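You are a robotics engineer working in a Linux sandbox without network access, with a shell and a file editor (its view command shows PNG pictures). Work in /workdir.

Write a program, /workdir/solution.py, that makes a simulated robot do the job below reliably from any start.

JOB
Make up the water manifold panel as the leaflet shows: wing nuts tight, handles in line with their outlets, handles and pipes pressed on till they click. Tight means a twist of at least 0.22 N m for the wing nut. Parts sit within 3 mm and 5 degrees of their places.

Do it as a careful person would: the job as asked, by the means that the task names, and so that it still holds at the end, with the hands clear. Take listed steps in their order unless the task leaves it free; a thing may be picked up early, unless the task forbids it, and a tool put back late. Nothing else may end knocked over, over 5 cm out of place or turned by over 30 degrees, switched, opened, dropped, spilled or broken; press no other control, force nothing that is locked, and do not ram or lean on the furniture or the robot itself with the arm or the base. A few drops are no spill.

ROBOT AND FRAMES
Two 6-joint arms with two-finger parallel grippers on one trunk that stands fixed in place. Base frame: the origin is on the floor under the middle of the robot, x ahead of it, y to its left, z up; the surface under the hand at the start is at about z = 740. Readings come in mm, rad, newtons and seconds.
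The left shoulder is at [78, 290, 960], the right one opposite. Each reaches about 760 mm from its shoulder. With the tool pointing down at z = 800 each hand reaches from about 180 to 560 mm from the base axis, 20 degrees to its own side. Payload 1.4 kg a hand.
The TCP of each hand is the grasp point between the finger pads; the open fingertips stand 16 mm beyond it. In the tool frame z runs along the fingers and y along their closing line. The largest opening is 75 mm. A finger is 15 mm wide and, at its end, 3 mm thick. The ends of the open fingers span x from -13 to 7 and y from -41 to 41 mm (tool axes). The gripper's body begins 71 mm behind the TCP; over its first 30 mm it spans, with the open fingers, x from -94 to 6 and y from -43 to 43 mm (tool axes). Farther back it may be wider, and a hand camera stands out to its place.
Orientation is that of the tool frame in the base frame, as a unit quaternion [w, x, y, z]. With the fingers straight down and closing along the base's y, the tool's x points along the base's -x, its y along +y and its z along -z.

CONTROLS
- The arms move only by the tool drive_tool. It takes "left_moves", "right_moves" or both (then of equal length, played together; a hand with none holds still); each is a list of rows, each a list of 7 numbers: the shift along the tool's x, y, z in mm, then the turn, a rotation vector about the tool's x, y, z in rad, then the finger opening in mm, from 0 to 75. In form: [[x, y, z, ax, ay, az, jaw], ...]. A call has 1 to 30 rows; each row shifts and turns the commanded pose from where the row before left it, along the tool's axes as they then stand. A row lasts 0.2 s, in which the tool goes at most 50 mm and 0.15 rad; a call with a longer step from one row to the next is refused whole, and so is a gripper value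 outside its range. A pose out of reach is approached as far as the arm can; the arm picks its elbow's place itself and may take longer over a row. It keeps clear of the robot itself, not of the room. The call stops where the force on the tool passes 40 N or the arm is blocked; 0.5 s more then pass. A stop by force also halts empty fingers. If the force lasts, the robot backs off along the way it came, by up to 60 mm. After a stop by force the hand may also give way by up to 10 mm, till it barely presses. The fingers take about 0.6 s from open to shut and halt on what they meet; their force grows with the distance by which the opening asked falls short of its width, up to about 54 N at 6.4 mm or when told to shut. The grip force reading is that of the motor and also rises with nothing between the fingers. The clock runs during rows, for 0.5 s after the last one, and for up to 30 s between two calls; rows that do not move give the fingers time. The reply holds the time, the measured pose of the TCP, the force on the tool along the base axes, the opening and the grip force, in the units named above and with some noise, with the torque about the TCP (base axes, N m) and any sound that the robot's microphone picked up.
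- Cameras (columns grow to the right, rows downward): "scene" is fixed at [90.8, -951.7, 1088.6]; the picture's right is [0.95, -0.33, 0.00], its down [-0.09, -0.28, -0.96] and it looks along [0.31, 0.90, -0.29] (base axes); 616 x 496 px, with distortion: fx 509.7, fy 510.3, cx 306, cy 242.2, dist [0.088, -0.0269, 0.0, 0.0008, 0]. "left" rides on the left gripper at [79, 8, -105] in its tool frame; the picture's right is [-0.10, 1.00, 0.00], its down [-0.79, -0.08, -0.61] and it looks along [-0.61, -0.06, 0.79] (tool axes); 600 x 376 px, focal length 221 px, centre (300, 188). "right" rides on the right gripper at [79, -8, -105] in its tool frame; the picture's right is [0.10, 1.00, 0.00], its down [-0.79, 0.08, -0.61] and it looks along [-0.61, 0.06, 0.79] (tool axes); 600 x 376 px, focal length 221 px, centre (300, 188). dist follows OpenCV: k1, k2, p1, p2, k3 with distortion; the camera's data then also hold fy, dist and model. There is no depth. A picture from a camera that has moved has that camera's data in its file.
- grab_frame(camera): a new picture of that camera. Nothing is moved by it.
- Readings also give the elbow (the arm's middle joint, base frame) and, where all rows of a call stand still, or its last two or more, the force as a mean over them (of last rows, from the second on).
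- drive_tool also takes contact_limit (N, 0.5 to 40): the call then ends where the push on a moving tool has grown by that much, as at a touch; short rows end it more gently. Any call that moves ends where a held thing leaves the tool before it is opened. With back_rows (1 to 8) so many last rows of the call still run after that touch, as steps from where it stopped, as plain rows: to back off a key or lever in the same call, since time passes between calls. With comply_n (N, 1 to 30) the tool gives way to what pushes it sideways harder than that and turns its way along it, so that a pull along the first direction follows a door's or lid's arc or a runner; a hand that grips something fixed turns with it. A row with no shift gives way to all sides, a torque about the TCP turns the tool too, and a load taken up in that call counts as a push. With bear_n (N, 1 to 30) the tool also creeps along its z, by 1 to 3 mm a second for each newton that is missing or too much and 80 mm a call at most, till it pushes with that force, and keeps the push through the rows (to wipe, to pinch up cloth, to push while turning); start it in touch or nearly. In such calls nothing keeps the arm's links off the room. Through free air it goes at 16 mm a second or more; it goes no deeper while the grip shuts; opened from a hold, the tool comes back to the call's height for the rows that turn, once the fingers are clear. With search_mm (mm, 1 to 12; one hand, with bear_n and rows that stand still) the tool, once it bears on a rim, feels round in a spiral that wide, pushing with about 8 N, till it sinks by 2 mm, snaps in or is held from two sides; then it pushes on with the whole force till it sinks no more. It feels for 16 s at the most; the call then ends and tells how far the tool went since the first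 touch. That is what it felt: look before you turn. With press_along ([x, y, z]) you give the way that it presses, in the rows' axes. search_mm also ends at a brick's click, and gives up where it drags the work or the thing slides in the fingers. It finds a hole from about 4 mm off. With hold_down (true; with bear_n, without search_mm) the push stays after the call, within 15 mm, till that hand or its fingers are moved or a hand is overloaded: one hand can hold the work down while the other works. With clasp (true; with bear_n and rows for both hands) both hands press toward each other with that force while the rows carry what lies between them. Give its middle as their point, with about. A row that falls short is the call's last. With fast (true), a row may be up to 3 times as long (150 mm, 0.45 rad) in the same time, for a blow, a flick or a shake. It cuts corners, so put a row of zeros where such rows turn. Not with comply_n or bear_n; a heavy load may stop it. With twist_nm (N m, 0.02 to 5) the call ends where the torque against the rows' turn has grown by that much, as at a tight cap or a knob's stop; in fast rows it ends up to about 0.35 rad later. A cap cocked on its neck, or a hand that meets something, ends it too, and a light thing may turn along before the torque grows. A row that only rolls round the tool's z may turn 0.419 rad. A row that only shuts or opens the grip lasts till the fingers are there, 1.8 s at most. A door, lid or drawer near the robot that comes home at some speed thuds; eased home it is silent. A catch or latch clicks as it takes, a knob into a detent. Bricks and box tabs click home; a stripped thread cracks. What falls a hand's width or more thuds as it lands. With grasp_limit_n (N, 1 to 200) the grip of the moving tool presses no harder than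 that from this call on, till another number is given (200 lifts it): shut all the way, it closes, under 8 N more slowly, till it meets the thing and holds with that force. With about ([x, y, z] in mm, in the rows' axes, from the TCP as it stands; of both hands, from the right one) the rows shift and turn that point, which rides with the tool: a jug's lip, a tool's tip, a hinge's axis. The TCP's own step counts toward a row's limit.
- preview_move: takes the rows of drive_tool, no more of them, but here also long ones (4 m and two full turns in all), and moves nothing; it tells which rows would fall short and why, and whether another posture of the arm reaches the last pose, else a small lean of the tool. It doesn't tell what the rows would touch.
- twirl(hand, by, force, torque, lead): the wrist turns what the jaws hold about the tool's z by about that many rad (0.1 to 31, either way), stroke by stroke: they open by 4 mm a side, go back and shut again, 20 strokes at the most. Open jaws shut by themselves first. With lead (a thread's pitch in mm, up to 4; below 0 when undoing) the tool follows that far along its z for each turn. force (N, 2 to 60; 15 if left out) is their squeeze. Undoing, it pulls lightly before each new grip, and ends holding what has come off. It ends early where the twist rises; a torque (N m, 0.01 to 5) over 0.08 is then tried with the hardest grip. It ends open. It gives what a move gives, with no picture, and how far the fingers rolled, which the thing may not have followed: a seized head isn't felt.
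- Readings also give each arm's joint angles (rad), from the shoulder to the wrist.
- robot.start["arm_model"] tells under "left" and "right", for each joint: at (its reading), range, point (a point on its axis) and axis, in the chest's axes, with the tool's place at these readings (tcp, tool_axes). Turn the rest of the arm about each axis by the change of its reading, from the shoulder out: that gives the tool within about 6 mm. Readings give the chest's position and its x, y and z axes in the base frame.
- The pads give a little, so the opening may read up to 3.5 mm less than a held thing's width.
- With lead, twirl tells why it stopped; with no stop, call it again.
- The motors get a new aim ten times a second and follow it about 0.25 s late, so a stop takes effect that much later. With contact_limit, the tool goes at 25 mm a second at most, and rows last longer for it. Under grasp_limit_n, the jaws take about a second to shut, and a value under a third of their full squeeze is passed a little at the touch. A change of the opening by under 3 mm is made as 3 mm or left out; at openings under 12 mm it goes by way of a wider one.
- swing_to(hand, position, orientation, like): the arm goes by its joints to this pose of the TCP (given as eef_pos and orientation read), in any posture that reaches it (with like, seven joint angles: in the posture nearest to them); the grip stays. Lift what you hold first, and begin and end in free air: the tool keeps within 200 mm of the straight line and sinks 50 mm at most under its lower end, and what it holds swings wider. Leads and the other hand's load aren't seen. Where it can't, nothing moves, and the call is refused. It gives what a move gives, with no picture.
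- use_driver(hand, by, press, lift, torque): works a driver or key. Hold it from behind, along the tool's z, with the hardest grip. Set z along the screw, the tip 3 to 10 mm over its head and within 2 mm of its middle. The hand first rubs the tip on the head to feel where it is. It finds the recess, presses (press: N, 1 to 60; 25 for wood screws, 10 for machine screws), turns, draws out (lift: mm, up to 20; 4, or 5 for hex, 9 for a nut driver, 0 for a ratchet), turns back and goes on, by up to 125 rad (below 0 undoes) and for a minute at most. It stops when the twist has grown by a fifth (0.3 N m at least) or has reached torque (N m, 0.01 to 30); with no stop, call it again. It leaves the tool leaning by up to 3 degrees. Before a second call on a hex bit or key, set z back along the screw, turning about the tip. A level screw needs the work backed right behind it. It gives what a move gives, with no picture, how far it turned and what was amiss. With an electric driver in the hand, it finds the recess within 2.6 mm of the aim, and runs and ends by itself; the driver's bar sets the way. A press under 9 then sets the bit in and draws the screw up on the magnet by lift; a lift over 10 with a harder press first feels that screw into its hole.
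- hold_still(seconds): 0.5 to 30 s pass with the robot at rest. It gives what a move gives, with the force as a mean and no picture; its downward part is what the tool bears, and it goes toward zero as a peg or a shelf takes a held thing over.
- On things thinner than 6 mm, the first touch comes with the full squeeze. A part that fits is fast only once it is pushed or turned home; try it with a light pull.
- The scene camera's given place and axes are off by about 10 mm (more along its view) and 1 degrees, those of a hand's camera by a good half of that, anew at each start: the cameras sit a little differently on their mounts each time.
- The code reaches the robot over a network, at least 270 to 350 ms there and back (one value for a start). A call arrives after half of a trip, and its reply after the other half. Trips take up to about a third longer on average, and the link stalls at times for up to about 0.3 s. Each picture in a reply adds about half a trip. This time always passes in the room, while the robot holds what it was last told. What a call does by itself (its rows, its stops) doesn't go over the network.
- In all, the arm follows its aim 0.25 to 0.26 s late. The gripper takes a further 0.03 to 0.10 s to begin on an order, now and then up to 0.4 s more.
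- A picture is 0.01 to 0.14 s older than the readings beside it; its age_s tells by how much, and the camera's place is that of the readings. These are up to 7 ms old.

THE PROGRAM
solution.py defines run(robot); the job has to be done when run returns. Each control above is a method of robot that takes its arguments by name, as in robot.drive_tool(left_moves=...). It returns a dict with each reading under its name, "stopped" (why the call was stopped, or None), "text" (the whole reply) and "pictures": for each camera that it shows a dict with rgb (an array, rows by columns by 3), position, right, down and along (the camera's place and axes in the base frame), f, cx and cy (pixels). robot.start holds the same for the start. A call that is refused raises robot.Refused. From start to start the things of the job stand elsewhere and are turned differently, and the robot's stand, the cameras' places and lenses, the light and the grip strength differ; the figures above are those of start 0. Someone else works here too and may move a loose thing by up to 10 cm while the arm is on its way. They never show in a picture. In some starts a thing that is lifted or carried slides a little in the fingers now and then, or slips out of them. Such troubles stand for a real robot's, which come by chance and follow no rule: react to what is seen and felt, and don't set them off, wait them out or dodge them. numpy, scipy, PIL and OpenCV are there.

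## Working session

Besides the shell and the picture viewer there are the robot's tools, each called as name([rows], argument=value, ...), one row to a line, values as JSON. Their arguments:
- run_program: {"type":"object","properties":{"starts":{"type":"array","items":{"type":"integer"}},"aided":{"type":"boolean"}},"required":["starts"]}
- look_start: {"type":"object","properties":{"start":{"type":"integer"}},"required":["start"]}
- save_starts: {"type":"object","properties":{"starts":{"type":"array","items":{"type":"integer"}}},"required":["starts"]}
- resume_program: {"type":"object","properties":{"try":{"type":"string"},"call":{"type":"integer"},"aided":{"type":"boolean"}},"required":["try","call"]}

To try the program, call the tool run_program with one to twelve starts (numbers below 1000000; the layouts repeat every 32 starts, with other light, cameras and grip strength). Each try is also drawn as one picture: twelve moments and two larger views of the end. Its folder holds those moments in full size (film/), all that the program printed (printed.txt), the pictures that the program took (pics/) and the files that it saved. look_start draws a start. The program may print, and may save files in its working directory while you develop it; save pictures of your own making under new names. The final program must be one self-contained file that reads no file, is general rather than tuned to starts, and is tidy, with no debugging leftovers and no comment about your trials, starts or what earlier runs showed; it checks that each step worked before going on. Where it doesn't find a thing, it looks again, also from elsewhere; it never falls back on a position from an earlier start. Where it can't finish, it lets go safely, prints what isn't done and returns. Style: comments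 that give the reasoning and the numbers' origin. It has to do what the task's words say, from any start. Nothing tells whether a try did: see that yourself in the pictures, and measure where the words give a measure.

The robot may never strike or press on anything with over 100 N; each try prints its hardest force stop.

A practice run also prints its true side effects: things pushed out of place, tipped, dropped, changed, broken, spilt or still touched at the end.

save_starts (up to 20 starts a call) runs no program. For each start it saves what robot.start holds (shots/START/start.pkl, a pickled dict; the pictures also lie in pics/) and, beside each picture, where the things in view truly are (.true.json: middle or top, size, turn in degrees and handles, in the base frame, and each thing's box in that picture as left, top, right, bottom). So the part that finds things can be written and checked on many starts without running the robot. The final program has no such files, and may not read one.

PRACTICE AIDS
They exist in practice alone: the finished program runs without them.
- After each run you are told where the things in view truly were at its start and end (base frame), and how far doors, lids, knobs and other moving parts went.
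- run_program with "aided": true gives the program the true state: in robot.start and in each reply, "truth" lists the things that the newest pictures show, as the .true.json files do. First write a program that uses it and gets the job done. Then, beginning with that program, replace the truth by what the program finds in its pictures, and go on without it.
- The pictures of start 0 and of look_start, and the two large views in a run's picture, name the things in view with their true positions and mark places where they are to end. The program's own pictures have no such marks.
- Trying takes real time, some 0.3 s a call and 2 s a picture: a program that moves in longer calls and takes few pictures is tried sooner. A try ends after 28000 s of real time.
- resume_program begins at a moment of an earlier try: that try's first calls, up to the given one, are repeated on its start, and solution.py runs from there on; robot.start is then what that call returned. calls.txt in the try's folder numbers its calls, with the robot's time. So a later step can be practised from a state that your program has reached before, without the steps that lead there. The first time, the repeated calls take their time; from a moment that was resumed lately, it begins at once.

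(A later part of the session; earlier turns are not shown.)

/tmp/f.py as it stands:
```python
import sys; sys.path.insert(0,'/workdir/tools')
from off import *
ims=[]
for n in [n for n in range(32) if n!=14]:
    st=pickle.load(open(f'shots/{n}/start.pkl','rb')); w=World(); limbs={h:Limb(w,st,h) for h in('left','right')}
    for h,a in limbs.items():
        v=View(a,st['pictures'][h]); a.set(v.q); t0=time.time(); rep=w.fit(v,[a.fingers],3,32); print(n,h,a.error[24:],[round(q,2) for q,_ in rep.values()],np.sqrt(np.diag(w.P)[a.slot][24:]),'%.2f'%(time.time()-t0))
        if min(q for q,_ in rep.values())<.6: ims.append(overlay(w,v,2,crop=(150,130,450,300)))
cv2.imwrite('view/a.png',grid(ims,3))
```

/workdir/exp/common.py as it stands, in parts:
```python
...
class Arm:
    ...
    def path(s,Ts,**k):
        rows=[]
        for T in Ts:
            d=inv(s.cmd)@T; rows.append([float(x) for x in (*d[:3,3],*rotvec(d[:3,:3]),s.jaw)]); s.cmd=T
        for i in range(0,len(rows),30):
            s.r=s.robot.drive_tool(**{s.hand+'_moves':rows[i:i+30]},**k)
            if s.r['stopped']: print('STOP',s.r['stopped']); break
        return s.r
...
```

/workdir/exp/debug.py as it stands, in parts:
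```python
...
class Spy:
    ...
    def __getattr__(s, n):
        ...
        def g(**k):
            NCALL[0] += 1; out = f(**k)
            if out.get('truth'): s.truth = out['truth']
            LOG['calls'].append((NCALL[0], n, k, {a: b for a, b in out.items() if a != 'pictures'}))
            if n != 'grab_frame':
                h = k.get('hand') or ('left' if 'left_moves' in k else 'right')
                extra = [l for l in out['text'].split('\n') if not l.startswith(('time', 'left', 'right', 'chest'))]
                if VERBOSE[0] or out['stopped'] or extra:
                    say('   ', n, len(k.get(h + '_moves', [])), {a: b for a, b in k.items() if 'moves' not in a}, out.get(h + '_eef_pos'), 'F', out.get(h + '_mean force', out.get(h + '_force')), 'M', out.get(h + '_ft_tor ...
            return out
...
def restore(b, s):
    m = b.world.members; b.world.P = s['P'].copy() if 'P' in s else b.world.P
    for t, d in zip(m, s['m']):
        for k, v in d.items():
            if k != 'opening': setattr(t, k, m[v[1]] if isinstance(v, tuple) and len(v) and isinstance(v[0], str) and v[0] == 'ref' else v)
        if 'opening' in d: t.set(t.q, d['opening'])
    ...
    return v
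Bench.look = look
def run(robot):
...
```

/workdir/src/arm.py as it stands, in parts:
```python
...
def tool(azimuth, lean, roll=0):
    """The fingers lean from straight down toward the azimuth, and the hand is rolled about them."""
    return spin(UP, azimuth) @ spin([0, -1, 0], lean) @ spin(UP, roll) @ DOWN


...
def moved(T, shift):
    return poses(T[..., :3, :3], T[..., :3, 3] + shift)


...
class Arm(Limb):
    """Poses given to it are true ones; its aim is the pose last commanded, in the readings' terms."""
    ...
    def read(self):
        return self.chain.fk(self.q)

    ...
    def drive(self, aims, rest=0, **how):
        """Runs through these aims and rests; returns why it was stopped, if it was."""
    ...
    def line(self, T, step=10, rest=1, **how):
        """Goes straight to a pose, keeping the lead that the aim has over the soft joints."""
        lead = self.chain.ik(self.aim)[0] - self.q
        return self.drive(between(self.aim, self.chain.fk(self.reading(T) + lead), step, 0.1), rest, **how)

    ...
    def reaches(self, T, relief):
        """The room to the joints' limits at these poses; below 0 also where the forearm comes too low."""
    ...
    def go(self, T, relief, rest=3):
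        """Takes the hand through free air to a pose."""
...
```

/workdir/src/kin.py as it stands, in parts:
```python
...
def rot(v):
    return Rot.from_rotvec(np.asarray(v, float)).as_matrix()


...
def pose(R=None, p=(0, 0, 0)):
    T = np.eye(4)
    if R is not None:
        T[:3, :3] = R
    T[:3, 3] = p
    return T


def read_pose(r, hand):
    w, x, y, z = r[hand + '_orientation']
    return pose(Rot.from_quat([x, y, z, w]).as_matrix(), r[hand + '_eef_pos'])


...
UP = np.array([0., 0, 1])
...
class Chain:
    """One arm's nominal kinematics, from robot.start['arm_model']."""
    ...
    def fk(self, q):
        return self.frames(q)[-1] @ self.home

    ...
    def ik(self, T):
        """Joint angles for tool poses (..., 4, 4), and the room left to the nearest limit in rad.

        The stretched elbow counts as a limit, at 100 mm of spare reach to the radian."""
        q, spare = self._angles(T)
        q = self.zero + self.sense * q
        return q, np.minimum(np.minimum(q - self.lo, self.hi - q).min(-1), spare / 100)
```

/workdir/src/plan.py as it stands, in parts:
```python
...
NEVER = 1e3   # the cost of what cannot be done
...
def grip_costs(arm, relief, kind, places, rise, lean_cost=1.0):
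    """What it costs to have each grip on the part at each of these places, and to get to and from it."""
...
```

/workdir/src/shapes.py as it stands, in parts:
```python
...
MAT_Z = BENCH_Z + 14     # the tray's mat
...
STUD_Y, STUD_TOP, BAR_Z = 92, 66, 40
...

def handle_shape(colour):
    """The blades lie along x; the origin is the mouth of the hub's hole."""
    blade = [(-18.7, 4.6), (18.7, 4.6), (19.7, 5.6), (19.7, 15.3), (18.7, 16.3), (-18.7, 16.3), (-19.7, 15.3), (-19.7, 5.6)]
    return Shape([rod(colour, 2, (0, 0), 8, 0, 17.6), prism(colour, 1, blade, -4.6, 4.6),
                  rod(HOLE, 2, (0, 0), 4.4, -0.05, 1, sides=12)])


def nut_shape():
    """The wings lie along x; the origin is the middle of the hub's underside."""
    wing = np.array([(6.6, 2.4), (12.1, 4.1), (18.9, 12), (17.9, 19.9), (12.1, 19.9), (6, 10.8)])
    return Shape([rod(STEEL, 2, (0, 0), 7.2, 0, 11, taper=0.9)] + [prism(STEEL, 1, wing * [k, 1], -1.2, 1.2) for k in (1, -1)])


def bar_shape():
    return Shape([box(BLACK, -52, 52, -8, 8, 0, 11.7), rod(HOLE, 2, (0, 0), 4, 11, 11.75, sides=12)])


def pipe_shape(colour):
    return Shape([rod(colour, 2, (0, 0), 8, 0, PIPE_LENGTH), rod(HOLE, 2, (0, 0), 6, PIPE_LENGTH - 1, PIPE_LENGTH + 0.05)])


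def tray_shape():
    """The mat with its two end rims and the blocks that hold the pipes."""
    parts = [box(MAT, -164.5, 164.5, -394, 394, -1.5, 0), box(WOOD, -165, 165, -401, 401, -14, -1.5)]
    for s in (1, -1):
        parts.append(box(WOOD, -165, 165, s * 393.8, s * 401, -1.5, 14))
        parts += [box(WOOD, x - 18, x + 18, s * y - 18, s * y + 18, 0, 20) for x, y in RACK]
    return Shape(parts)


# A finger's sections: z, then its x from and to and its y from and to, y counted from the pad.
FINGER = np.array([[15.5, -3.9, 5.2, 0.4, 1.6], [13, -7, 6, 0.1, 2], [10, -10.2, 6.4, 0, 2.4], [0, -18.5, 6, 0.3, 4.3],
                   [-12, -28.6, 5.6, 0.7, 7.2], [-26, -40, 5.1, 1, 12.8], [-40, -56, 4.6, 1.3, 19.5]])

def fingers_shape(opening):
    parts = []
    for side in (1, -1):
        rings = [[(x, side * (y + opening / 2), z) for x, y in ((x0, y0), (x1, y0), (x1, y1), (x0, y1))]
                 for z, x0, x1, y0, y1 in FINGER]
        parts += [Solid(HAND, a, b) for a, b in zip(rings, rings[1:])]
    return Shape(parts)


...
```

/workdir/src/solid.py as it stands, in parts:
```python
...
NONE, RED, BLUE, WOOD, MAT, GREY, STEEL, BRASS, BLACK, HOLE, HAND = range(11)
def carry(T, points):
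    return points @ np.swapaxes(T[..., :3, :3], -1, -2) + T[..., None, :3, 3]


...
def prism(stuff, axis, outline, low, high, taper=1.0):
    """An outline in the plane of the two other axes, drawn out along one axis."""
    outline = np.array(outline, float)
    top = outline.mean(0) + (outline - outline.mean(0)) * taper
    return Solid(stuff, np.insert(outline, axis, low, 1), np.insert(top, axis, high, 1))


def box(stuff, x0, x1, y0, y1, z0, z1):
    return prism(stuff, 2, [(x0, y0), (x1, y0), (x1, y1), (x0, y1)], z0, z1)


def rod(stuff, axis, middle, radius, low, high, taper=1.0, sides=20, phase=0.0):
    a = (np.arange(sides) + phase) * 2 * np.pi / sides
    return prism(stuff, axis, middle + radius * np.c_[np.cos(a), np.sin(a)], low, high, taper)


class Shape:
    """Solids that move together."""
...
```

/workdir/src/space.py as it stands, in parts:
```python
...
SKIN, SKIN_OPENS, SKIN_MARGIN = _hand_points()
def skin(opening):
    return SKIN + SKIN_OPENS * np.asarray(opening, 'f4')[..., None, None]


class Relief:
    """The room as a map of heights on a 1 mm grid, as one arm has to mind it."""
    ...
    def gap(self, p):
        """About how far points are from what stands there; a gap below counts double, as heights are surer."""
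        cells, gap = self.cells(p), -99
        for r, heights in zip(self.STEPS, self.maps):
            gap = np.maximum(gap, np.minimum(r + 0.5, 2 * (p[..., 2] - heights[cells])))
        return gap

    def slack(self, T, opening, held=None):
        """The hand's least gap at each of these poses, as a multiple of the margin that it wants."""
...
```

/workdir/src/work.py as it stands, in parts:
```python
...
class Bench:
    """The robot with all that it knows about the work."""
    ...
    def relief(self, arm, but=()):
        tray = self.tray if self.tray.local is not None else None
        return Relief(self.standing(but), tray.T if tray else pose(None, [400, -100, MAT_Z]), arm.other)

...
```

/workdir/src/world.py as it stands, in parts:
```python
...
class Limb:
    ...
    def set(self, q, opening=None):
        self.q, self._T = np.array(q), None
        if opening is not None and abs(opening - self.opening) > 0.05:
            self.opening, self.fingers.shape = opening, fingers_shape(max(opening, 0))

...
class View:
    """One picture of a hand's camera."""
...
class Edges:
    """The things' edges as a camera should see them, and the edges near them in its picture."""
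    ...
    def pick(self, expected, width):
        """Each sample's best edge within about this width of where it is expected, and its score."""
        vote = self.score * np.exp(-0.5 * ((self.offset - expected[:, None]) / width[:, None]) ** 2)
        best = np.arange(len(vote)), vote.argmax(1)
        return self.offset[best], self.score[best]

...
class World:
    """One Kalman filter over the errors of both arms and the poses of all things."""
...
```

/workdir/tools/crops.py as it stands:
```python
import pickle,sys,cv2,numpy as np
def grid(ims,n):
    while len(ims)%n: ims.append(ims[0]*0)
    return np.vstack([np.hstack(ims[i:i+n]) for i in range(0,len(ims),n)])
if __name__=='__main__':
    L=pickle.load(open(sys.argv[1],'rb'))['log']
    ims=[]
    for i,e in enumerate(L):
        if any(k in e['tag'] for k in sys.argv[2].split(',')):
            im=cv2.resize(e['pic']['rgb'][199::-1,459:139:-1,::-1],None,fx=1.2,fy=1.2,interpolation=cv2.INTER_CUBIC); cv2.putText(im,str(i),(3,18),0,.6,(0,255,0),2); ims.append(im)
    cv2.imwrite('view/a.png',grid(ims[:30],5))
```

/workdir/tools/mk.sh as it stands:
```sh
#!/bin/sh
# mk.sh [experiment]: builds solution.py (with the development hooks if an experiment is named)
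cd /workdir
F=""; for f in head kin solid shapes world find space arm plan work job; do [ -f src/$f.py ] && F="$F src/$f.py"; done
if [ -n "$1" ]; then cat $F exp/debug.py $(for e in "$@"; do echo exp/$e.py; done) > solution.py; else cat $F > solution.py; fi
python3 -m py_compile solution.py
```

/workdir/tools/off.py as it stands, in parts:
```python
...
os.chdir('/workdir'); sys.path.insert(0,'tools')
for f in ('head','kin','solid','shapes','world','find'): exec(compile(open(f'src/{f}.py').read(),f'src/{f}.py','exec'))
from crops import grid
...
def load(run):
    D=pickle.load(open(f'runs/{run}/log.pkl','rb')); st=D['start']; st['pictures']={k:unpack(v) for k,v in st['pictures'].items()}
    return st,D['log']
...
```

View /workdir/runs/007_start0/film.png

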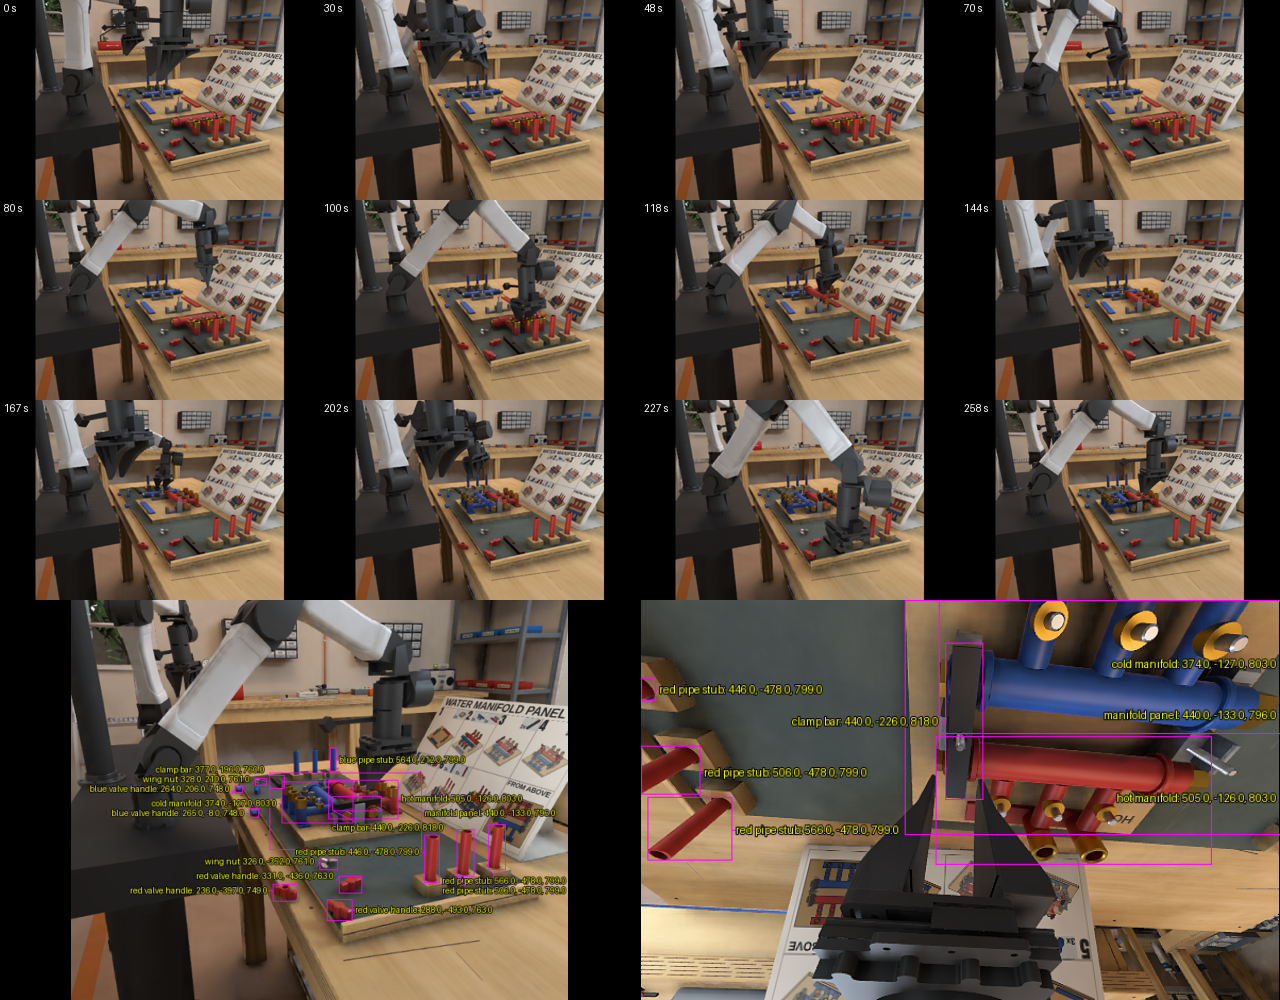

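```bash
cd /workdir && kill $(pgrep -f "sh -c for") ; kill $(pgrep -f "tools/refine") 2>/dev/null
cat > tools/lg.py <<'E'
import sys,os,glob,json; os.chdir('/workdir'); sys.path.insert(0,'tools')
for f in 'head kin solid shapes world find space arm plan work job'.split():
    if os.path.exists(f'src/{f}.py'): exec(compile(open(f'src/{f}.py').read(),f'src/{f}.py','exec'))
exec(open('exp/debug.py').read().replace('Bench.look = look',''))
from crops import grid
def say(*a): print(*a)
class Run:
    def __init__(s,name):
        s.dir=glob.glob(f'runs/{name}*')[0]; s.L=pickle.load(open(s.dir+'/log.pkl','rb')); s.start=s.L['start']; s._b=None
        s.pics=[c[0] for c in s.L['calls'] if c[1]=='grab_frame']; s.files=sorted(f for f in glob.glob(s.dir+'/pics/*.png') if not os.path.basename(f).startswith('000'))
    @property
    def b(s):
        if s._b is None: s._b=Bench(s)
        return s._b
    def picture(s,call):
        f=s.files[s.pics.index(call)]; p=json.load(open(f[:-4]+'.json')); p['rgb']=cv2.imread(f)[...,::-1]; return p
    def view(s,i):
        e=s.L['views'][i]; import copy; restore(s.b,copy.deepcopy(e)); a=s.b.arms[e['hand']=='right']; v=View(a,s.picture(e['call'])); v.camera=a.camera; return v
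    def show(s,i,z=3,crop=(170,40,430,230),dots=True):
        v=s.view(i); im=overlay(s.b.world,v,z,crop=crop,dots=dots); cv2.putText(im,str(i),(3,18),0,.6,(255,255,0),2); return im
def overlay(w,v,s=3,things=None,crop=None,dots=True):
    things=things or [t for t in w.things() if t.name!='palm']
    e=Edges(v,things,[t for t in w.things() if t not in things],3); im=cv2.resize(v.rgb[...,::-1],None,fx=s,fy=s,interpolation=cv2.INTER_CUBIC)
    im=(255*(im/255)**.75).astype('u1')
    if len(e.uv) and dots:
        o,sc=e.pick(np.zeros(len(e.uv)),np.ones(len(e.uv)))
        for u,a,b in zip(e.uv,o,sc): cv2.circle(im,tuple(((u+.5)*s).astype(int)),0 if s<3 else 1,(255,0,255) if abs(a)>1 else (0,255,0) if b>.3 else (0,255,255),-1)
    if crop: im=im[int(crop[1]*s):int(crop[3]*s),int(crop[0]*s):int(crop[2]*s)]
    return im[::-1,::-1].copy()
if __name__=='__main__':
    r=Run(sys.argv[1]); I=eval(sys.argv[2]); k=eval('dict(%s)'%(sys.argv[3] if len(sys.argv)>3 else '')); n=k.pop('n',2)
    cv2.imwrite('view/a.png',grid([r.show(i,**k) for i in I],n))
E
ls runs/007_start0 runs/007_start0/pics | head -20; export OMP_NUM_THREADS=1; python3 tools/lg.py 007 '[1,3,9,13,21,23]' 'z=3,crop=(210,90,390,230),n=3'
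cat > /tmp/d.py <<'E'
import sys; sys.path.insert(0,'/workdir/tools')
from lg import *
r=Run('007'); aim={h:read_pose(r.start,h) for h in('left','right')}; ch={h:Chain(r.start,h) for h in aim}; last={h:ch[h].ik(aim[h])[0] for h in aim}; lm=dict(last)
for n,f,k,o in r.L['calls']:
    if f!='drive_tool': continue
    h='left' if 'left_moves' in k else 'right'
    for row in k[h+'_moves']: aim[h]=aim[h]@pose(rot(row[3:6]),row[:3])
    qc=ch[h].ik(aim[h])[0]; qm=ch[h].ik(read_pose(o,h))[0]
    if h=='right' and n>20 and n<50 or n>83: print(n,len(k[h+'_moves']),'dcmd',((qc-last[h])*1e3).round().astype(int),'dmeas',((qm-lm[h])*1e3).round().astype(int),'lead',((qc-qm)*1e3).round().astype(int))
    last[h]=qc; lm[h]=qm
E
python3 /tmp/d.py
```

```text
runs/007_start0:
calls.txt
film
film.png
log.pkl
mark_cal.pkl
mark_manifolds.pkl
pics
printed.txt
solution.py
trace.txt

runs/007_start0/pics:
000_left.json
000_left.png
000_right.json
000_right.png
000_scene.json
000_scene.png
004_left.json
22 16 dcmd [ -211    91  -107    14  -381 -1229] dmeas [ -209    87   -95    -7  -358 -1230] lead [ -3  -1   1  -1 -11 -13]
24 28 dcmd [-202  -44  403 -322    6 2418] dmeas [-203  -37  399 -313   -4 2392] lead [ -2  -7   5 -10   0  13]
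26 4 dcmd [ -8  23  37 -80  10   9] dmeas [ -9  12  44 -88   1   8] lead [-1  4 -2 -3  9 13]
27 3 dcmd [ 3 12 -8  9 11  1] dmeas [  2  15 -11   2   8   3] lead [ 0  1  0  4 11 11]
28 3 dcmd [ 1 -3  3  6  2 -2] dmeas [ 3 -1  2  4  7  2] lead [-3 -1  1  6  7  7]
30 5 dcmd [ -6  25  16 -40  -5 -13] dmeas [ -6  15  23 -35  -1  -3] lead [-2  8 -6  1  3 -2]
31 3 dcmd [  1  10  -7  -5  -3 -10] dmeas [ 0 13 -7 -5 -1  0] lead [ -1   5  -7   1   1 -12]
32 3 dcmd [  1  -3  -1   0  -2 -10] dmeas [ 3  1 -7  2  1 -9] lead [ -2   2  -1  -1  -2 -12]
33 3 dcmd [0 0 0 0 0 0] dmeas [ 0 -2  3 -1  0 -3] lead [ -2   4  -3   0  -2 -10]
34 8 dcmd [  0 -69 -57 125  -1   0] dmeas [ -1 -61 -46 115   0   1] lead [ -1  -5 -14  10  -2 -11]
36 20 dcmd [  502   156  -438   131  -134 -1069] dmeas [  500   154  -453   138  -130 -1072] lead [ 1 -2  0  3 -6 -7]
38 8 dcmd [  5  33  67 -85  -7   2] dmeas [  4  29  66 -75  -3   1] lead [  1   2   1  -7 -10  -5]
39 3 dcmd [ 1  7 -4 -8 -3  3] dmeas [  1   6   3 -12  -3   1] lead [  1   3  -6  -3 -10  -4]
41 3 dcmd [ 0 -1 -6  5  2  3] dmeas [ -2   3 -10   1  -2  -2] lead [ 3  0 -1  1 -7  1]
42 3 dcmd [1 0 1 4 2 3] dmeas [ 4 -1  3 -2  2  2] lead [ 0  0 -3  7 -7  3]
43 3 dcmd [-3  0 -3  6  0  2] dmeas [-2  0  2  4  0  0] lead [-1  0 -8  9 -7  4]
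44 9 dcmd [ -1  33  49 -85   0   2] dmeas [ -1  28  41 -72  -1   1] lead [-1  6  0 -4 -6  5]
45 3 dcmd [0 0 0 0 0 0] dmeas [-1  0  4 -3 -3 -1] lead [ 0  6 -4 -1 -3  6]
46 6 dcmd [  4 -65 -23  88   1   4] dmeas [  2 -59 -15  76   0   2] lead [  2   0 -12  11  -2   8]
48 11 dcmd [ 126 -138    7   75  -75 -378] dmeas [ 128 -138    5   78  -71 -359] lead [  0  -1 -10   9  -5 -11]
85 5 dcmd [  1  45  29 -59  22  10] dmeas [ -1  46  26 -50  19  11] lead [ 1  5 -5  2 11 11]
86 3 dcmd [ 4 -1  5 -9  6  1] dmeas [ 5  2  4 -7  8  5] lead [ 0  2 -4  0  8  7]
88 5 dcmd [ -3  27  12 -46  -5  -7] dmeas [ -2  26  12 -46  -1  -2] lead [-1  4 -4  0  4  3]
89 3 dcmd [ 1  1  2 -2 -3 -3] dmeas [ 0 -1  6 -3  0  3] lead [ 0  5 -7  1  2 -3]
90 3 dcmd [ 1  2 -4  1 -3 -6] dmeas [ 1  4 -7  1 -2 -2] lead [ 0  3 -4  2  0 -7]
91 3 dcmd [0 0 0 0 0 0] dmeas [ 0 -2  4 -4  0  0] lead [ 0  5 -8  5  0 -7]
92 6 dcmd [ -1 -61 -33  94   0  -1] dmeas [ -2 -46 -36  84   2  -2] lead [  1 -10  -5  15  -2  -5]
94 23 dcmd [ 781   78 -468  337  -20 -769] dmeas [ 783   65 -464  340  -15 -768] lead [ 0  3 -9 12 -6 -6]
96 6 dcmd [ 10  20  39 -32   2  -6] dmeas [  7  19  31 -20  -1  -6] lead [ 3  4 -1 -1 -4 -7]
97 3 dcmd [  3   1   9 -14   2   0] dmeas [  6   4   8 -15   3  -2] lead [ 0  2  0  1 -4 -5]
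99 3 dcmd [-2 -3  2  0 -2 -2] dmeas [-3 -1  8 -5 -2 -3] lead [ 0 -1 -6  6 -4 -5]
100 3 dcmd [ 1 -1 -8  6  0  2] dmeas [ 0 -2 -6 -2  0  0] lead [ 1  1 -8 15 -3 -3]
101 3 dcmd [ 1  1 -2  8  0  2] dmeas [ 2  1 -1  6  1  2] lead [  0   0 -10  18  -4  -3]
102 12 dcmd [  -1   34   74 -107   -1    1] dmeas [  0   9  68 -79   0  -2] lead [ -1  25  -3 -10  -5   0]
103 3 dcmd [0 0 0 0 0 0] dmeas [ -1   8   3 -20   1   1] lead [ 0 17 -7 10 -6 -2]
104 6 dcmd [ -1 -40 -73 113   0  -1] dmeas [ -1 -22 -67 111  -2  -2] lead [  1  -1 -13  12  -5  -1]kill: usage: kill [-s sigspec | -n signum | -sigspec] pid | jobspec ... or kill -l [sigspec]
```

View /workdir/view/a.png

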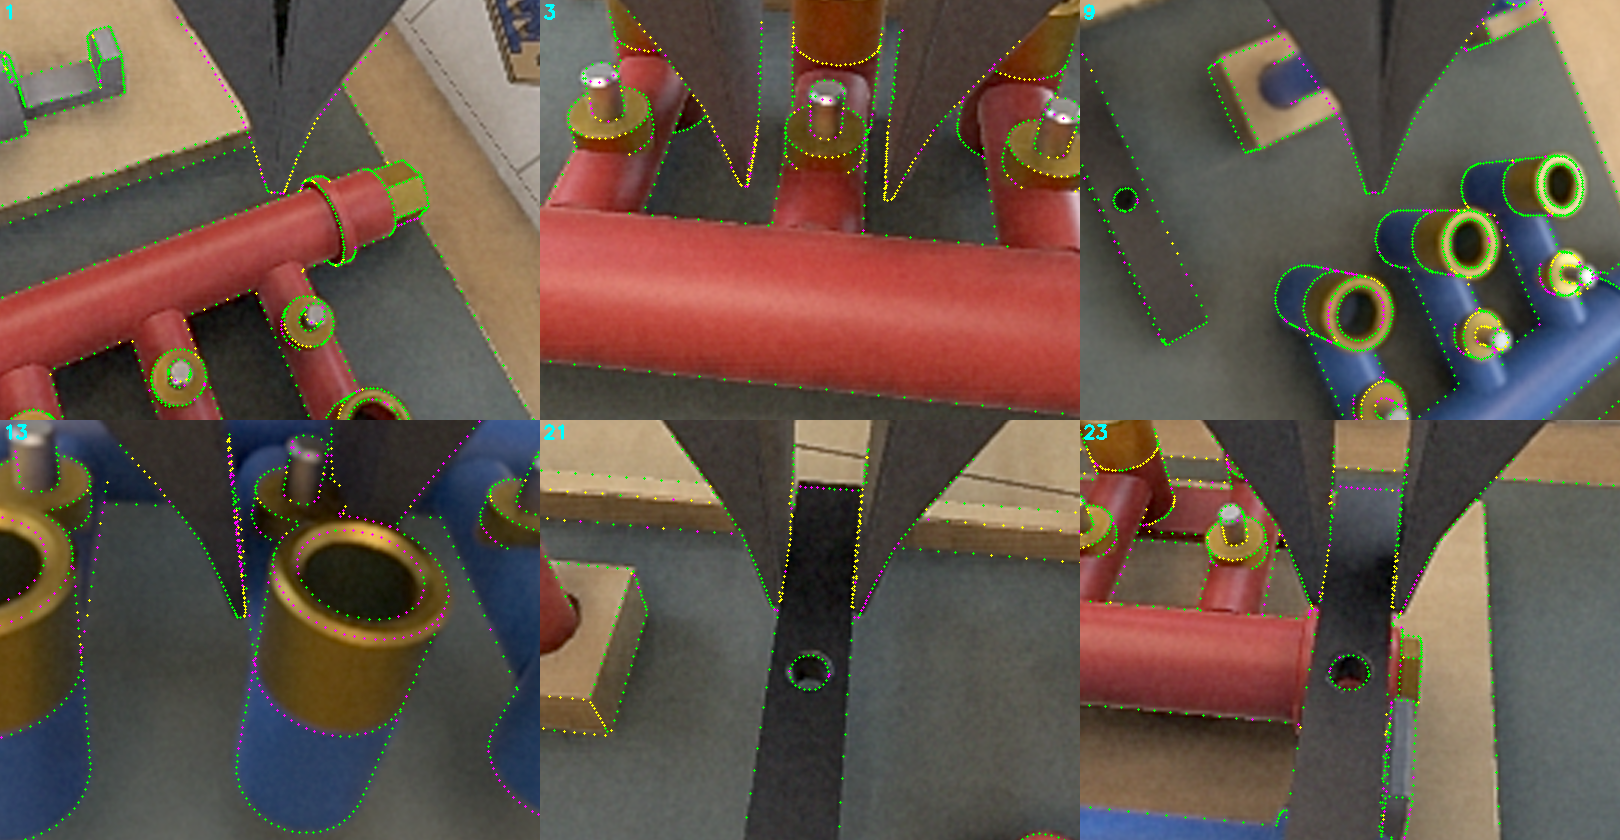

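```bash
cd /workdir && export OMP_NUM_THREADS=1 && python3 - <<'E'
s=open('src/shapes.py').read()
a=s.index("FINGER = "); b=s.index("def fingers_shape")
s=s[:a]+'''FINGER = np.array([[15.3, -3.6, 5.5, 0.4, 1.5], [13, -6.6, 6, 0.2, 1.8], [10, -9.7, 6.3, 0.1, 2.3], [0, -18, 5.8, 0.2, 4.1],
                   [-12, -28.6, 5.6, 0.6, 6.7], [-26, -40.7, 5.5, 1.5, 12.3], [-40, -55.5, 5.2, 1.7, 18.5]])


'''+s[b:]
a=s.index("def handle_shape"); b=s.index("def pipe_shape")
s=s[:a]+'''def handle_shape(colour):
    """The blades lie along x; the origin is the mouth of the hub's hole."""
    half = [(18.6, 3.9), (19.8, 5.1), (19.8, 14.9), (18.6, 16.1)]
    return Shape([rod(colour, 2, (0, 0), 8, 0, 17.2), prism(colour, 1, half + [(-x, z) for x, z in half[::-1]], -4.5, 4.5),
                  rod(HOLE, 2, (0, 0), 4.3, -0.05, 1, sides=12)])


def nut_shape():
    """The wings lie along x; the origin is the middle of the hub's underside."""
    wing = np.array([(6.6, 2.4), (12.2, 4.2), (18.9, 12.2), (18, 20.1), (12, 20), (6, 10.8)])
    return Shape([rod(STEEL, 2, (0, 0), 6.9, 0, 11.3, taper=0.9)] + [prism(STEEL, 1, wing * [k, 1], -0.8, 0.8) for k in (1, -1)])


def bar_shape():
    return Shape([box(BLACK, -52, 52, -8, 8, 0, 11.8), rod(HOLE, 2, (0, 0), 4, -0.05, 11.85, sides=12)])


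'''+s[b:]
a=s.index("    parts = [box(MAT"); b=s.index("        parts += [box(WOOD, x - 18")
s=s[:a]+'''    parts = [box(MAT, -163, 163, -393.5, 393.5, -1.1, 0), box(WOOD, -163.2, 163.2, -400.8, 400.8, -14, -1.1)]
    for s in (1, -1):
        parts.append(box(WOOD, -163.2, 163.2, s * 393.2, s * 400.8, -1.1, 13.1))
'''+s[b:]
open('src/shapes.py','w').write(s)
E
cat > /tmp/d.py <<'E'
import sys; sys.path.insert(0,'/workdir/tools')
from lg import *
r=Run('007'); r.view(24); b=r.b; bar=b.bars[1]; k=bar.kind
seats=pose(None,[0,STUD_Y,BAR_Z])@k.same
for arm in b.arms:
    arm.other.set(arm.rest); rel=b.relief(arm,[bar]); p=grip_costs(arm,rel,k,bar.T[None],30)[0]; q=grip_costs(arm,rel,k,b.panel.T@seats,40)
    print(arm.hand,(p<NEVER).sum(),(q<NEVER).sum(1),((p+q)<NEVER).sum(1))
    T=(b.panel.T@seats[0])@k.grips; ok=(T[:,2,2]<-.9)&(arm.reaches(T,rel)>.04); s=rel.slack(T[ok],k.opening[ok]); i=np.nonzero(ok)[0][s.argmax()]; print(ok.sum(),s.max(),k.grips[i])
    P=carry(T[i],skin(k.opening[i])); g=rel.gap(P)/SKIN_MARGIN; print(carry(inv(b.panel.T),P[g.argsort()[:4]]))
for m in b.manifolds.values(): print((inv(b.panel.T)@m.T)[:3,3])
# does a gamma curve take out the bias of edges toward the dark side?
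for gam in (1,1.5,2.2):
    O=[]
    for i in range(0,25,2):
        v=r.view(i); raw=v.floats; v.floats=(255*(raw/255)**gam*1.0).astype('f4') if gam!=1 else raw
        T=[t for t in b.world.things() if t.name in('panel','tray','hot manifold','cold manifold')]; e=Edges(v,T,[t for t in b.world.things() if t not in T],3)
        o,sc=e.pick(np.zeros(len(e.uv)),np.ones(len(e.uv))); L=lambda d:cv2.remap(raw,(e.uv+e.n*(o[:,None]+d))[None].astype('f4'),None,1)[0].sum(1)
        c=np.log((L(2.5)+20)/(L(-2.5)+20)); m=(sc>.3)&(abs(o)<1.5)&e.border; O.append(np.c_[c,o][m])
    O=np.vstack(O); print(gam,len(O),[round(O[(abs(O[:,0])>a)&(abs(O[:,0])<a+.4)].prod(1).sum()/abs(O[(abs(O[:,0])>a)&(abs(O[:,0])<a+.4),0]).sum(),2) for a in(.1,.5,.9)],O[:,1].std())
E
python3 /tmp/d.py
cat > exp/e2.py <<'E'
def experiment(robot):
    w = World(); l, a = Arm(w, robot, 'left'), Arm(w, robot, 'right'); l.other, a.other = a, l; rng = np.random.default_rng(0)
    rel = Relief([], pose(None, [500, -100, MAT_Z])); a.error[:] = 0; a.set(a.q)
    for T in (pose(tool(.3, .17, .8), [480, -200, 900]), pose(tool(.2, .55, -.2), [600, -200, 920])):
        a.go(T, rel); J = lambda: np.array(a.reply['right_joint angles'])[Chain.REAL]
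        def rep(tag, G): say(tag, 'err', (a.read[:3, 3] - G[:3, 3]).round(1), 'lead', ((a.chain.ik(a.aim)[0] - J()) * 1e3).round().astype(int))
        rep('go', T)
        for i in range(3): a.drive([], 2); rep('zero', T)
        for mode in 'ABC':
            for i in range(5):
                G = moved(T, rng.uniform(-4, 4, 3)); q = a.chain.ik(G)[0]
                for j in range(3):
                    if mode == 'A': a.line(G, 5, 2)
                    else:
                        off = np.zeros(6) if j == 0 else off + .7 * (q - a.q); amp = np.array([3, 6, 7, 12, 12, 14]) * 1e-3
                        a.drive(a.chain.fk(q + off + np.outer([1, 1, -.7, -.7, .45, .45, -.2, -.2, 0] if mode == 'C' else [0], amp)), 2)
                    rep(mode + str(j), G)
            a.drive([], 2); rep('zero', G)
E
tools/mk.sh e2
```

```text
left 218 [0 0 0 0] [0 0 0 0]
48 -0.0443115234375 [[ -0.98   0.     0.17 -26.91]
 [  0.     1.     0.     0.  ]
 [ -0.17   0.    -0.98  20.68]
 [  0.     0.     0.     1.  ]]
[[-29.63  78.6   44.46]
 [-29.63  77.5   44.46]
 [-25.15  78.6   45.25]
 [-25.15  77.5   45.25]]
right 22 [2 2 2 2] [0 0 0 0]
99 1.9444444179534912 [[ -1.     0.     0.   -30.75]
 [  0.     1.     0.     0.  ]
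 [  0.     0.    -1.    21.  ]
 [  0.     0.     0.     1.  ]]
[[101.25  77.   261.  ]
 [101.25 107.   261.  ]
 [ 69.25 128.   261.  ]
 [ 69.25  56.   261.  ]]
[29.99  0.84 25.24]
[-30.48   0.45  25.99]
1 14304 [np.float64(-0.02), np.float64(-0.02), np.float64(-0.12)] 0.585689936994964
1.5 11845 [np.float64(0.05), np.float64(0.04), np.float64(-0.01)] 0.590064294623515
2.2 7825 [np.float64(0.16), np.float64(0.11), np.float64(0.09)] 0.6177258852563584
```

run_program(starts=[0], aided=true)

```text
start 0: the program ran to its end; ended at 207 s after 104 calls; force stops 0; side effects: none; picture: runs/008_start0/film.png
truly, at the start (base frame, mm): manifold panel middle [440.0, -133.0, 796.0], turned -90.0 degrees; hot manifold middle [482.0, -356.0, 779.0], turned -180.0 degrees; clamp bar middle [379.0, -464.0, 760.0], turned 0.0 degrees; cold manifold middle [480.0, 89.0, 779.0], turned 0.0 degrees; clamp bar middle [377.0, 196.0, 760.0], turned 0.0 degrees; wing nut middle [326.0, -352.0, 761.0], turned 35.0 degrees; red valve handle middle [288.0, -493.0, 763.0], turned -154.0 degrees; red pipe stub middle [566.0, -478.0, 799.0], turned -90.0 degrees; red valve handle middle [236.0, -397.0, 749.0], turned 44.0 degrees; red pipe stub middle [506.0, -478.0, 799.0], turned -90.0 degrees; red valve handle middle [331.0, -436.0, 763.0], turned 102.0 degrees; red pipe stub middle [446.0, -478.0, 799.0], turned -90.0 degrees; wing nut middle [328.0, 210.0, 761.0], turned 30.0 degrees; blue valve handle middle [265.0, -8.0, 748.0], turned 0.0 degrees; blue pipe stub middle [564.0, 212.0, 799.0], turned -90.0 degrees; blue valve handle middle [264.0, 206.0, 748.0], turned 44.0 degrees
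truly, at the end (base frame, mm): manifold panel middle [440.0, -133.0, 796.0], turned -90.0 degrees; hot manifold middle [482.0, -356.0, 779.0], turned -180.0 degrees; clamp bar middle [379.0, -464.0, 760.0], turned 0.0 degrees; cold manifold middle [480.0, 89.0, 779.0], turned 0.0 degrees; clamp bar middle [377.0, 196.0, 760.0], turned 0.0 degrees; wing nut middle [326.0, -352.0, 761.0], turned 35.0 degrees; red valve handle middle [288.0, -493.0, 763.0], turned -154.0 degrees; red pipe stub middle [566.0, -478.0, 799.0], turned -90.0 degrees; red valve handle middle [236.0, -397.0, 749.0], turned 44.0 degrees; red pipe stub middle [506.0, -478.0, 799.0], turned -90.0 degrees; red valve handle middle [331.0, -436.0, 763.0], turned 102.0 degrees; red pipe stub middle [446.0, -478.0, 799.0], turned -90.0 degrees; wing nut middle [328.0, 210.0, 761.0], turned 30.0 degrees; blue valve handle middle [265.0, -8.0, 748.0], turned 0.0 degrees; blue pipe stub middle [564.0, 212.0, 799.0], turned -90.0 degrees; blue valve handle middle [264.0, 206.0, 748.0], turned 44.0 degrees
calls 104 secs 114
```

```bash
cd /workdir && python3 - <<'E'
import re,numpy as np
L=[l for l in open('runs/008_start0/trace.txt') if 'err' in l]
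for l in L[:4]+L[4:10]+L[19:26]+L[35:42]+L[50:56]: print(l.strip())
D={}
for l in L:
    t=l.split()[2]; D.setdefault(t,[]).append([float(x) for x in re.search(r'err \[(.*?)\]',l).group(1).split()])
for t,v in D.items(): print(t,np.sqrt((np.array(v)**2).mean(0)).round(2))
E
```

```text
[1 3s] go err [-2.7 -0.3  1.3] lead [ 2  5 -4 -8  3 -8]
[2 3s] zero err [-2.6 -0.2  1.3] lead [ 2  5 -4 -8  3 -8]
[3 4s] zero err [-2.5 -0.1  1.3] lead [ 2  5 -2 -8  3 -8]
[4 5s] zero err [-2.4 -0.1  1.3] lead [ 2  5 -2 -8  3 -8]
[5 6s] A0 err [0.  0.6 0.2] lead [  0   1   5 -14   4  -9]
[6 7s] A1 err [ 0.2  0.4 -1.2] lead [  0   0   1  -7   8 -10]
[7 8s] A2 err [ 0.7  1.5 -0.3] lead [ -3  -2   4  -5   8 -12]
[8 8s] A0 err [ 2.9 -0.5 -2.4] lead [ 0 -7  2  6  7  0]
[9 9s] A1 err [ 0.4  0.2 -0.7] lead [-1 -7 -1 10  9  9]
[10 10s] A2 err [-1.6  0.4 -0.2] lead [-3 -6 -3  8  9  9]
[20 18s] zero err [ 0.7 -0.7  3.3] lead [ 0  4 -4  5 -4 -6]
[21 19s] B0 err [-1.  -0.9 -0.6] lead [  1  -6   6 -11   0  11]
[22 20s] B1 err [-1.2 -0.5 -1.2] lead [  2  -7   6 -16   1  10]
[23 21s] B2 err [ 0.4 -0.2 -1.1] lead [ 2 -5 -4 -4  1 12]
[24 22s] B0 err [-1.7  0.5 -0.5] lead [-2  2 -7  0 -1 -4]
[25 23s] B1 err [1.8 0.  1.2] lead [ 1  0  3  0 -1 -9]
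[26 23s] B2 err [ 0.2 -0.6 -0. ] lead [  2   1   2   0   0 -12]
[36 32s] zero err [0.2 0.  0.3] lead [  1   1   1 -13   0  -4]
[37 33s] C0 err [-0.7 -0.4  0.1] lead [ 0  1  1 -3 -2 -4]
[38 35s] C1 err [0.4 0.2 0.8] lead [ 1  0  3 -4  1 -1]
[39 37s] C2 err [-1.6 -1.  -2.1] lead [ 3  1 -5 -3  2  0]
[40 38s] C0 err [-1.1 -0.2 -0.5] lead [ 1 -1 -2 -4  3  2]
[41 40s] C1 err [-1.6  0.2 -0.7] lead [-1  1 -5 -4  2  0]
[42 42s] C2 err [-0.1 -0.3 -0.7] lead [  0   3 -10   1  -1  -2]
[51 57s] C2 err [1.8 0.4 2. ] lead [-3  4 -2  6  2 -4]
[52 58s] zero err [1.7 0.3 1.9] lead [-3  4 -2  6  2 -4]
[53 60s] go err [-2.8 -0.9 -0.9] lead [-2  4 -8 -5 -5  7]
[54 61s] zero err [-2.8 -0.9 -0.9] lead [-2  4 -8 -5 -5  7]
[55 62s] zero err [-2.7 -0.9 -0.9] lead [-2  4 -8 -5 -5  7]
[56 63s] zero err [-2.7 -0.9 -0.9] lead [-2  4 -8 -5 -5  5]
go [2.75 0.67 1.12]
zero [2.25 0.61 2.45]
A0 [1.92 0.73 2.36]
A1 [0.93 0.54 0.74]
A2 [1.84 0.79 2.74]
B0 [1.68 0.73 2.36]
B1 [1.33 0.47 1.39]
B2 [0.55 0.44 1.07]
C0 [1.3  0.6  1.58]
C1 [1.24 0.36 1.78]
C2 [1.2  0.61 1.66]
```

```bash
cd /workdir && cat > exp/e2.py <<'E'
def experiment(robot):
    w = World(); l, a = Arm(w, robot, 'left'), Arm(w, robot, 'right'); l.other, a.other = a, l; rng = np.random.default_rng(0)
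    rel = Relief([], pose(None, [500, -100, MAT_Z])); a.error[:] = 0; a.set(a.q)
    T = pose(tool(.3, .17, .8), [480, -200, 930])
    a.go(T, rel); J = lambda: np.array(a.reply['right_joint angles'])[Chain.REAL]
    def rep(tag): say(tag, 'err', (a.read[:3, 3] - a.aim[:3, 3]).round(1), 'lead', ((a.chain.ik(a.aim)[0] - J()) * 1e3).round().astype(int))
    for d, n, rows in ((-2, 8, 2), (2, 7, 2), (-6, 5, 2), (6, 4, 6), (-6, 4, 6)):
        for i in range(n):
            a.drive([moved(a.aim, UP * d * (k + 1) / rows) for k in range(rows)], 0); rep('z%d/%d' % (d, rows))
    for d, n in ((3, 10), (-3, 12)):
        for i in range(n):
            a.drive([a.chain.fk(a.chain.ik(a.aim)[0] + d * 1e-3)], 0); rep('q%d' % d)
E
tools/mk.sh e2
```

```text
(no output)
```

run_program(starts=[0], aided=true)

```text
start 0: the program ran to its end; ended at 72 s after 51 calls; force stops 0; side effects: none; picture: runs/009_start0/film.png
truly, at the start (base frame, mm): manifold panel middle [440.0, -133.0, 796.0], turned -90.0 degrees; hot manifold middle [482.0, -356.0, 779.0], turned -180.0 degrees; clamp bar middle [379.0, -464.0, 760.0], turned 0.0 degrees; cold manifold middle [480.0, 89.0, 779.0], turned 0.0 degrees; clamp bar middle [377.0, 196.0, 760.0], turned 0.0 degrees; wing nut middle [326.0, -352.0, 761.0], turned 35.0 degrees; red valve handle middle [288.0, -493.0, 763.0], turned -154.0 degrees; red pipe stub middle [566.0, -478.0, 799.0], turned -90.0 degrees; red valve handle middle [236.0, -397.0, 749.0], turned 44.0 degrees; red pipe stub middle [506.0, -478.0, 799.0], turned -90.0 degrees; red valve handle middle [331.0, -436.0, 763.0], turned 102.0 degrees; red pipe stub middle [446.0, -478.0, 799.0], turned -90.0 degrees; wing nut middle [328.0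, 210.0, 761.0], turned 30.0 degrees; blue valve handle middle [265.0, -8.0, 748.0], turned 0.0 degrees; blue pipe stub middle [564.0, 212.0, 799.0], turned -90.0 degrees; blue valve handle middle [264.0, 206.0, 748.0], turned 44.0 degrees
truly, at the end (base frame, mm): manifold panel middle [440.0, -133.0, 796.0], turned -90.0 degrees; hot manifold middle [482.0, -356.0, 779.0], turned -180.0 degrees; clamp bar middle [379.0, -464.0, 760.0], turned 0.0 degrees; cold manifold middle [480.0, 89.0, 779.0], turned 0.0 degrees; clamp bar middle [377.0, 196.0, 760.0], turned 0.0 degrees; wing nut middle [326.0, -352.0, 761.0], turned 35.0 degrees; red valve handle middle [288.0, -493.0, 763.0], turned -154.0 degrees; red pipe stub middle [566.0, -478.0, 799.0], turned -90.0 degrees; red valve handle middle [236.0, -397.0, 749.0], turned 44.0 degrees; red pipe stub middle [506.0, -478.0, 799.0], turned -90.0 degrees; red valve handle middle [331.0, -436.0, 763.0], turned 102.0 degrees; red pipe stub middle [446.0, -478.0, 799.0], turned -90.0 degrees; wing nut middle [328.0, 210.0, 761.0], turned 30.0 degrees; blue valve handle middle [265.0, -8.0, 748.0], turned 0.0 degrees; blue pipe stub middle [564.0, 212.0, 799.0], turned -90.0 degrees; blue valve handle middle [264.0, 206.0, 748.0], turned 44.0 degrees
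calls 51 secs 39
```

```bash
cd /workdir && cat runs/009_start0/trace.txt
```

```text
[2 4s] z-2/2 err [-1.4  0.8  2.5] lead [  0   4   4 -10   3  -8]
[3 5s] z-2/2 err [-1.5  0.9  1.8] lead [-2  2  5 -9  3 -8]
[4 5s] z-2/2 err [-1.7  0.5  1.6] lead [  0   3   4 -10   3  -8]
[5 6s] z-2/2 err [-2.1  0.1  1. ] lead [ 0  3  0 -9  3 -8]
[6 7s] z-2/2 err [-1.5  0.7  2.2] lead [  0   3   4 -10   3  -8]
[7 8s] z-2/2 err [-1.   0.6  3.1] lead [  0   2  11 -14   3  -8]
[8 8s] z-2/2 err [-0.9  0.7  1.8] lead [ 0  3  5 -9  3 -8]
[9 9s] z-2/2 err [-1.3  0.7  1.4] lead [ 0  3  2 -6  3 -8]
[10 10s] z2/2 err [0.1 1.2 0.8] lead [ 0  1  0  2  3 -8]
[11 11s] z2/2 err [ 0.1  1.1 -0.7] lead [ 0  0 -5  7  3 -8]
[12 11s] z2/2 err [ 0.6  1.  -1.1] lead [ 0 -1 -3  8  3 -8]
[13 12s] z2/2 err [ 0.2  1.3 -1.4] lead [-2  1 -5  9  3 -8]
[14 12s] z2/2 err [-0.1  1.3 -1.7] lead [ 0  1 -7  9  3 -8]
[15 13s] z2/2 err [ 0.1  0.8 -1.5] lead [ 0  0 -5  8  3 -6]
[16 14s] z2/2 err [-0.3  0.5 -2.7] lead [  0   0 -10  11   3  -6]
[17 14s] z-6/2 err [-2.  -0.2 -0.1] lead [ 2  1  0 -7  3 -6]
[18 15s] z-6/2 err [-2.5 -0.1 -0. ] lead [ 0  3 -3 -7  3 -6]
[19 16s] z-6/2 err [-2.4  0.4  1. ] lead [ 0  3 -2 -9  3 -6]
[20 17s] z-6/2 err [-1.7 -0.1  2.3] lead [  2   5   2 -10   3  -6]
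[21 17s] z-6/2 err [-2.7 -0.5  2.2] lead [ 2  8 -5 -8  3 -6]
[22 18s] z6/6 err [-0.5  0.9 -1. ] lead [  0   6 -12  12   3  -6]
[23 20s] z6/6 err [-0.6  1.3 -1.1] lead [-2  3 -8  8  3 -6]
[24 21s] z6/6 err [-0.8  0.2 -2. ] lead [  0   1 -10  10   3  -6]
[25 22s] z6/6 err [-0.7  0.6 -3. ] lead [  0   1 -12  11   3  -6]
[26 23s] z-6/6 err [-2.3 -0.4 -0.7] lead [ 2  1 -5 -4  3 -6]
[27 24s] z-6/6 err [-2.8 -0.5 -1.1] lead [ 2  3 -9 -2  3 -6]
[28 25s] z-6/6 err [-1.9  0.6  0.9] lead [-2  5 -3 -3  3 -6]
[29 26s] z-6/6 err [-1.5  0.4  1.8] lead [ 0  4 -1 -6  3 -6]
[30 27s] q3 err [-1.5  0.9  1.3] lead [-1  7 -7  2  6 -3]
[31 27s] q3 err [-1.9  0.3  0.3] lead [  1  10 -13   5   7   0]
[32 28s] q3 err [1.3 1.4 1.2] lead [ 2  1  4 -1 10  3]
[33 29s] q3 err [-1.8  0.4 -0.7] lead [  3   6 -10   2  13   4]
[34 29s] q3 err [-0.5  0.5  0.3] lead [ 3  7 -9  6 13  7]
[35 30s] q3 err [0.3 0.7 1.2] lead [ 2 10 -9  9  9  9]
[36 30s] q3 err [1.  1.  1.3] lead [ 2  8 -7 11 10 10]
[37 31s] q3 err [1.1 1.9 1.4] lead [ 1  9 -8 12 13  9]
[38 32s] q3 err [1.  1.6 1.7] lead [ 1  8 -7 10  9 11]
[39 32s] q3 err [1.  0.8 0.7] lead [ 2  6 -5  8 10 12]
[40 33s] q-3 err [-2.4  0.  -1.7] lead [  1   3 -10   1   7   9]
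[41 33s] q-3 err [-1.7 -0.4 -1.4] lead [ 1 -2 -4 -4  6  6]
[42 34s] q-3 err [-1.7 -0.2 -1.8] lead [ 0 -5  0 -7  3  3]
[43 35s] q-3 err [-2.  -0.5 -2.2] lead [ -1  -8   2 -10   0   2]
[44 35s] q-3 err [-2.9 -0.1 -1.9] lead [-3 -2 -6 -3 -3 -1]
[45 36s] q-3 err [-2.2 -1.7 -2.8] lead [ 1 -4 -6 -2 -4 -4]
[46 36s] q-3 err [-2.1 -1.2 -3. ] lead [ 0 -5 -3 -5 -4 -7]
[47 37s] q-3 err [-2.  -1.6 -3.2] lead [ 1 -8  1 -8 -5 -7]
[48 37s] q-3 err [-2.5 -1.7 -3. ] lead [  1  -9   3 -11  -5  -8]
[49 38s] q-3 err [-3.3 -0.8 -3.8] lead [ -2  -9   0 -11  -4 -11]
[50 38s] q-3 err [-3.  -0.5 -3.1] lead [ -3  -8   1 -11  -7 -12]
[51 39s] q-3 err [-2.2 -1.  -2.1] lead [ -1  -8   5 -12  -8 -14]
```

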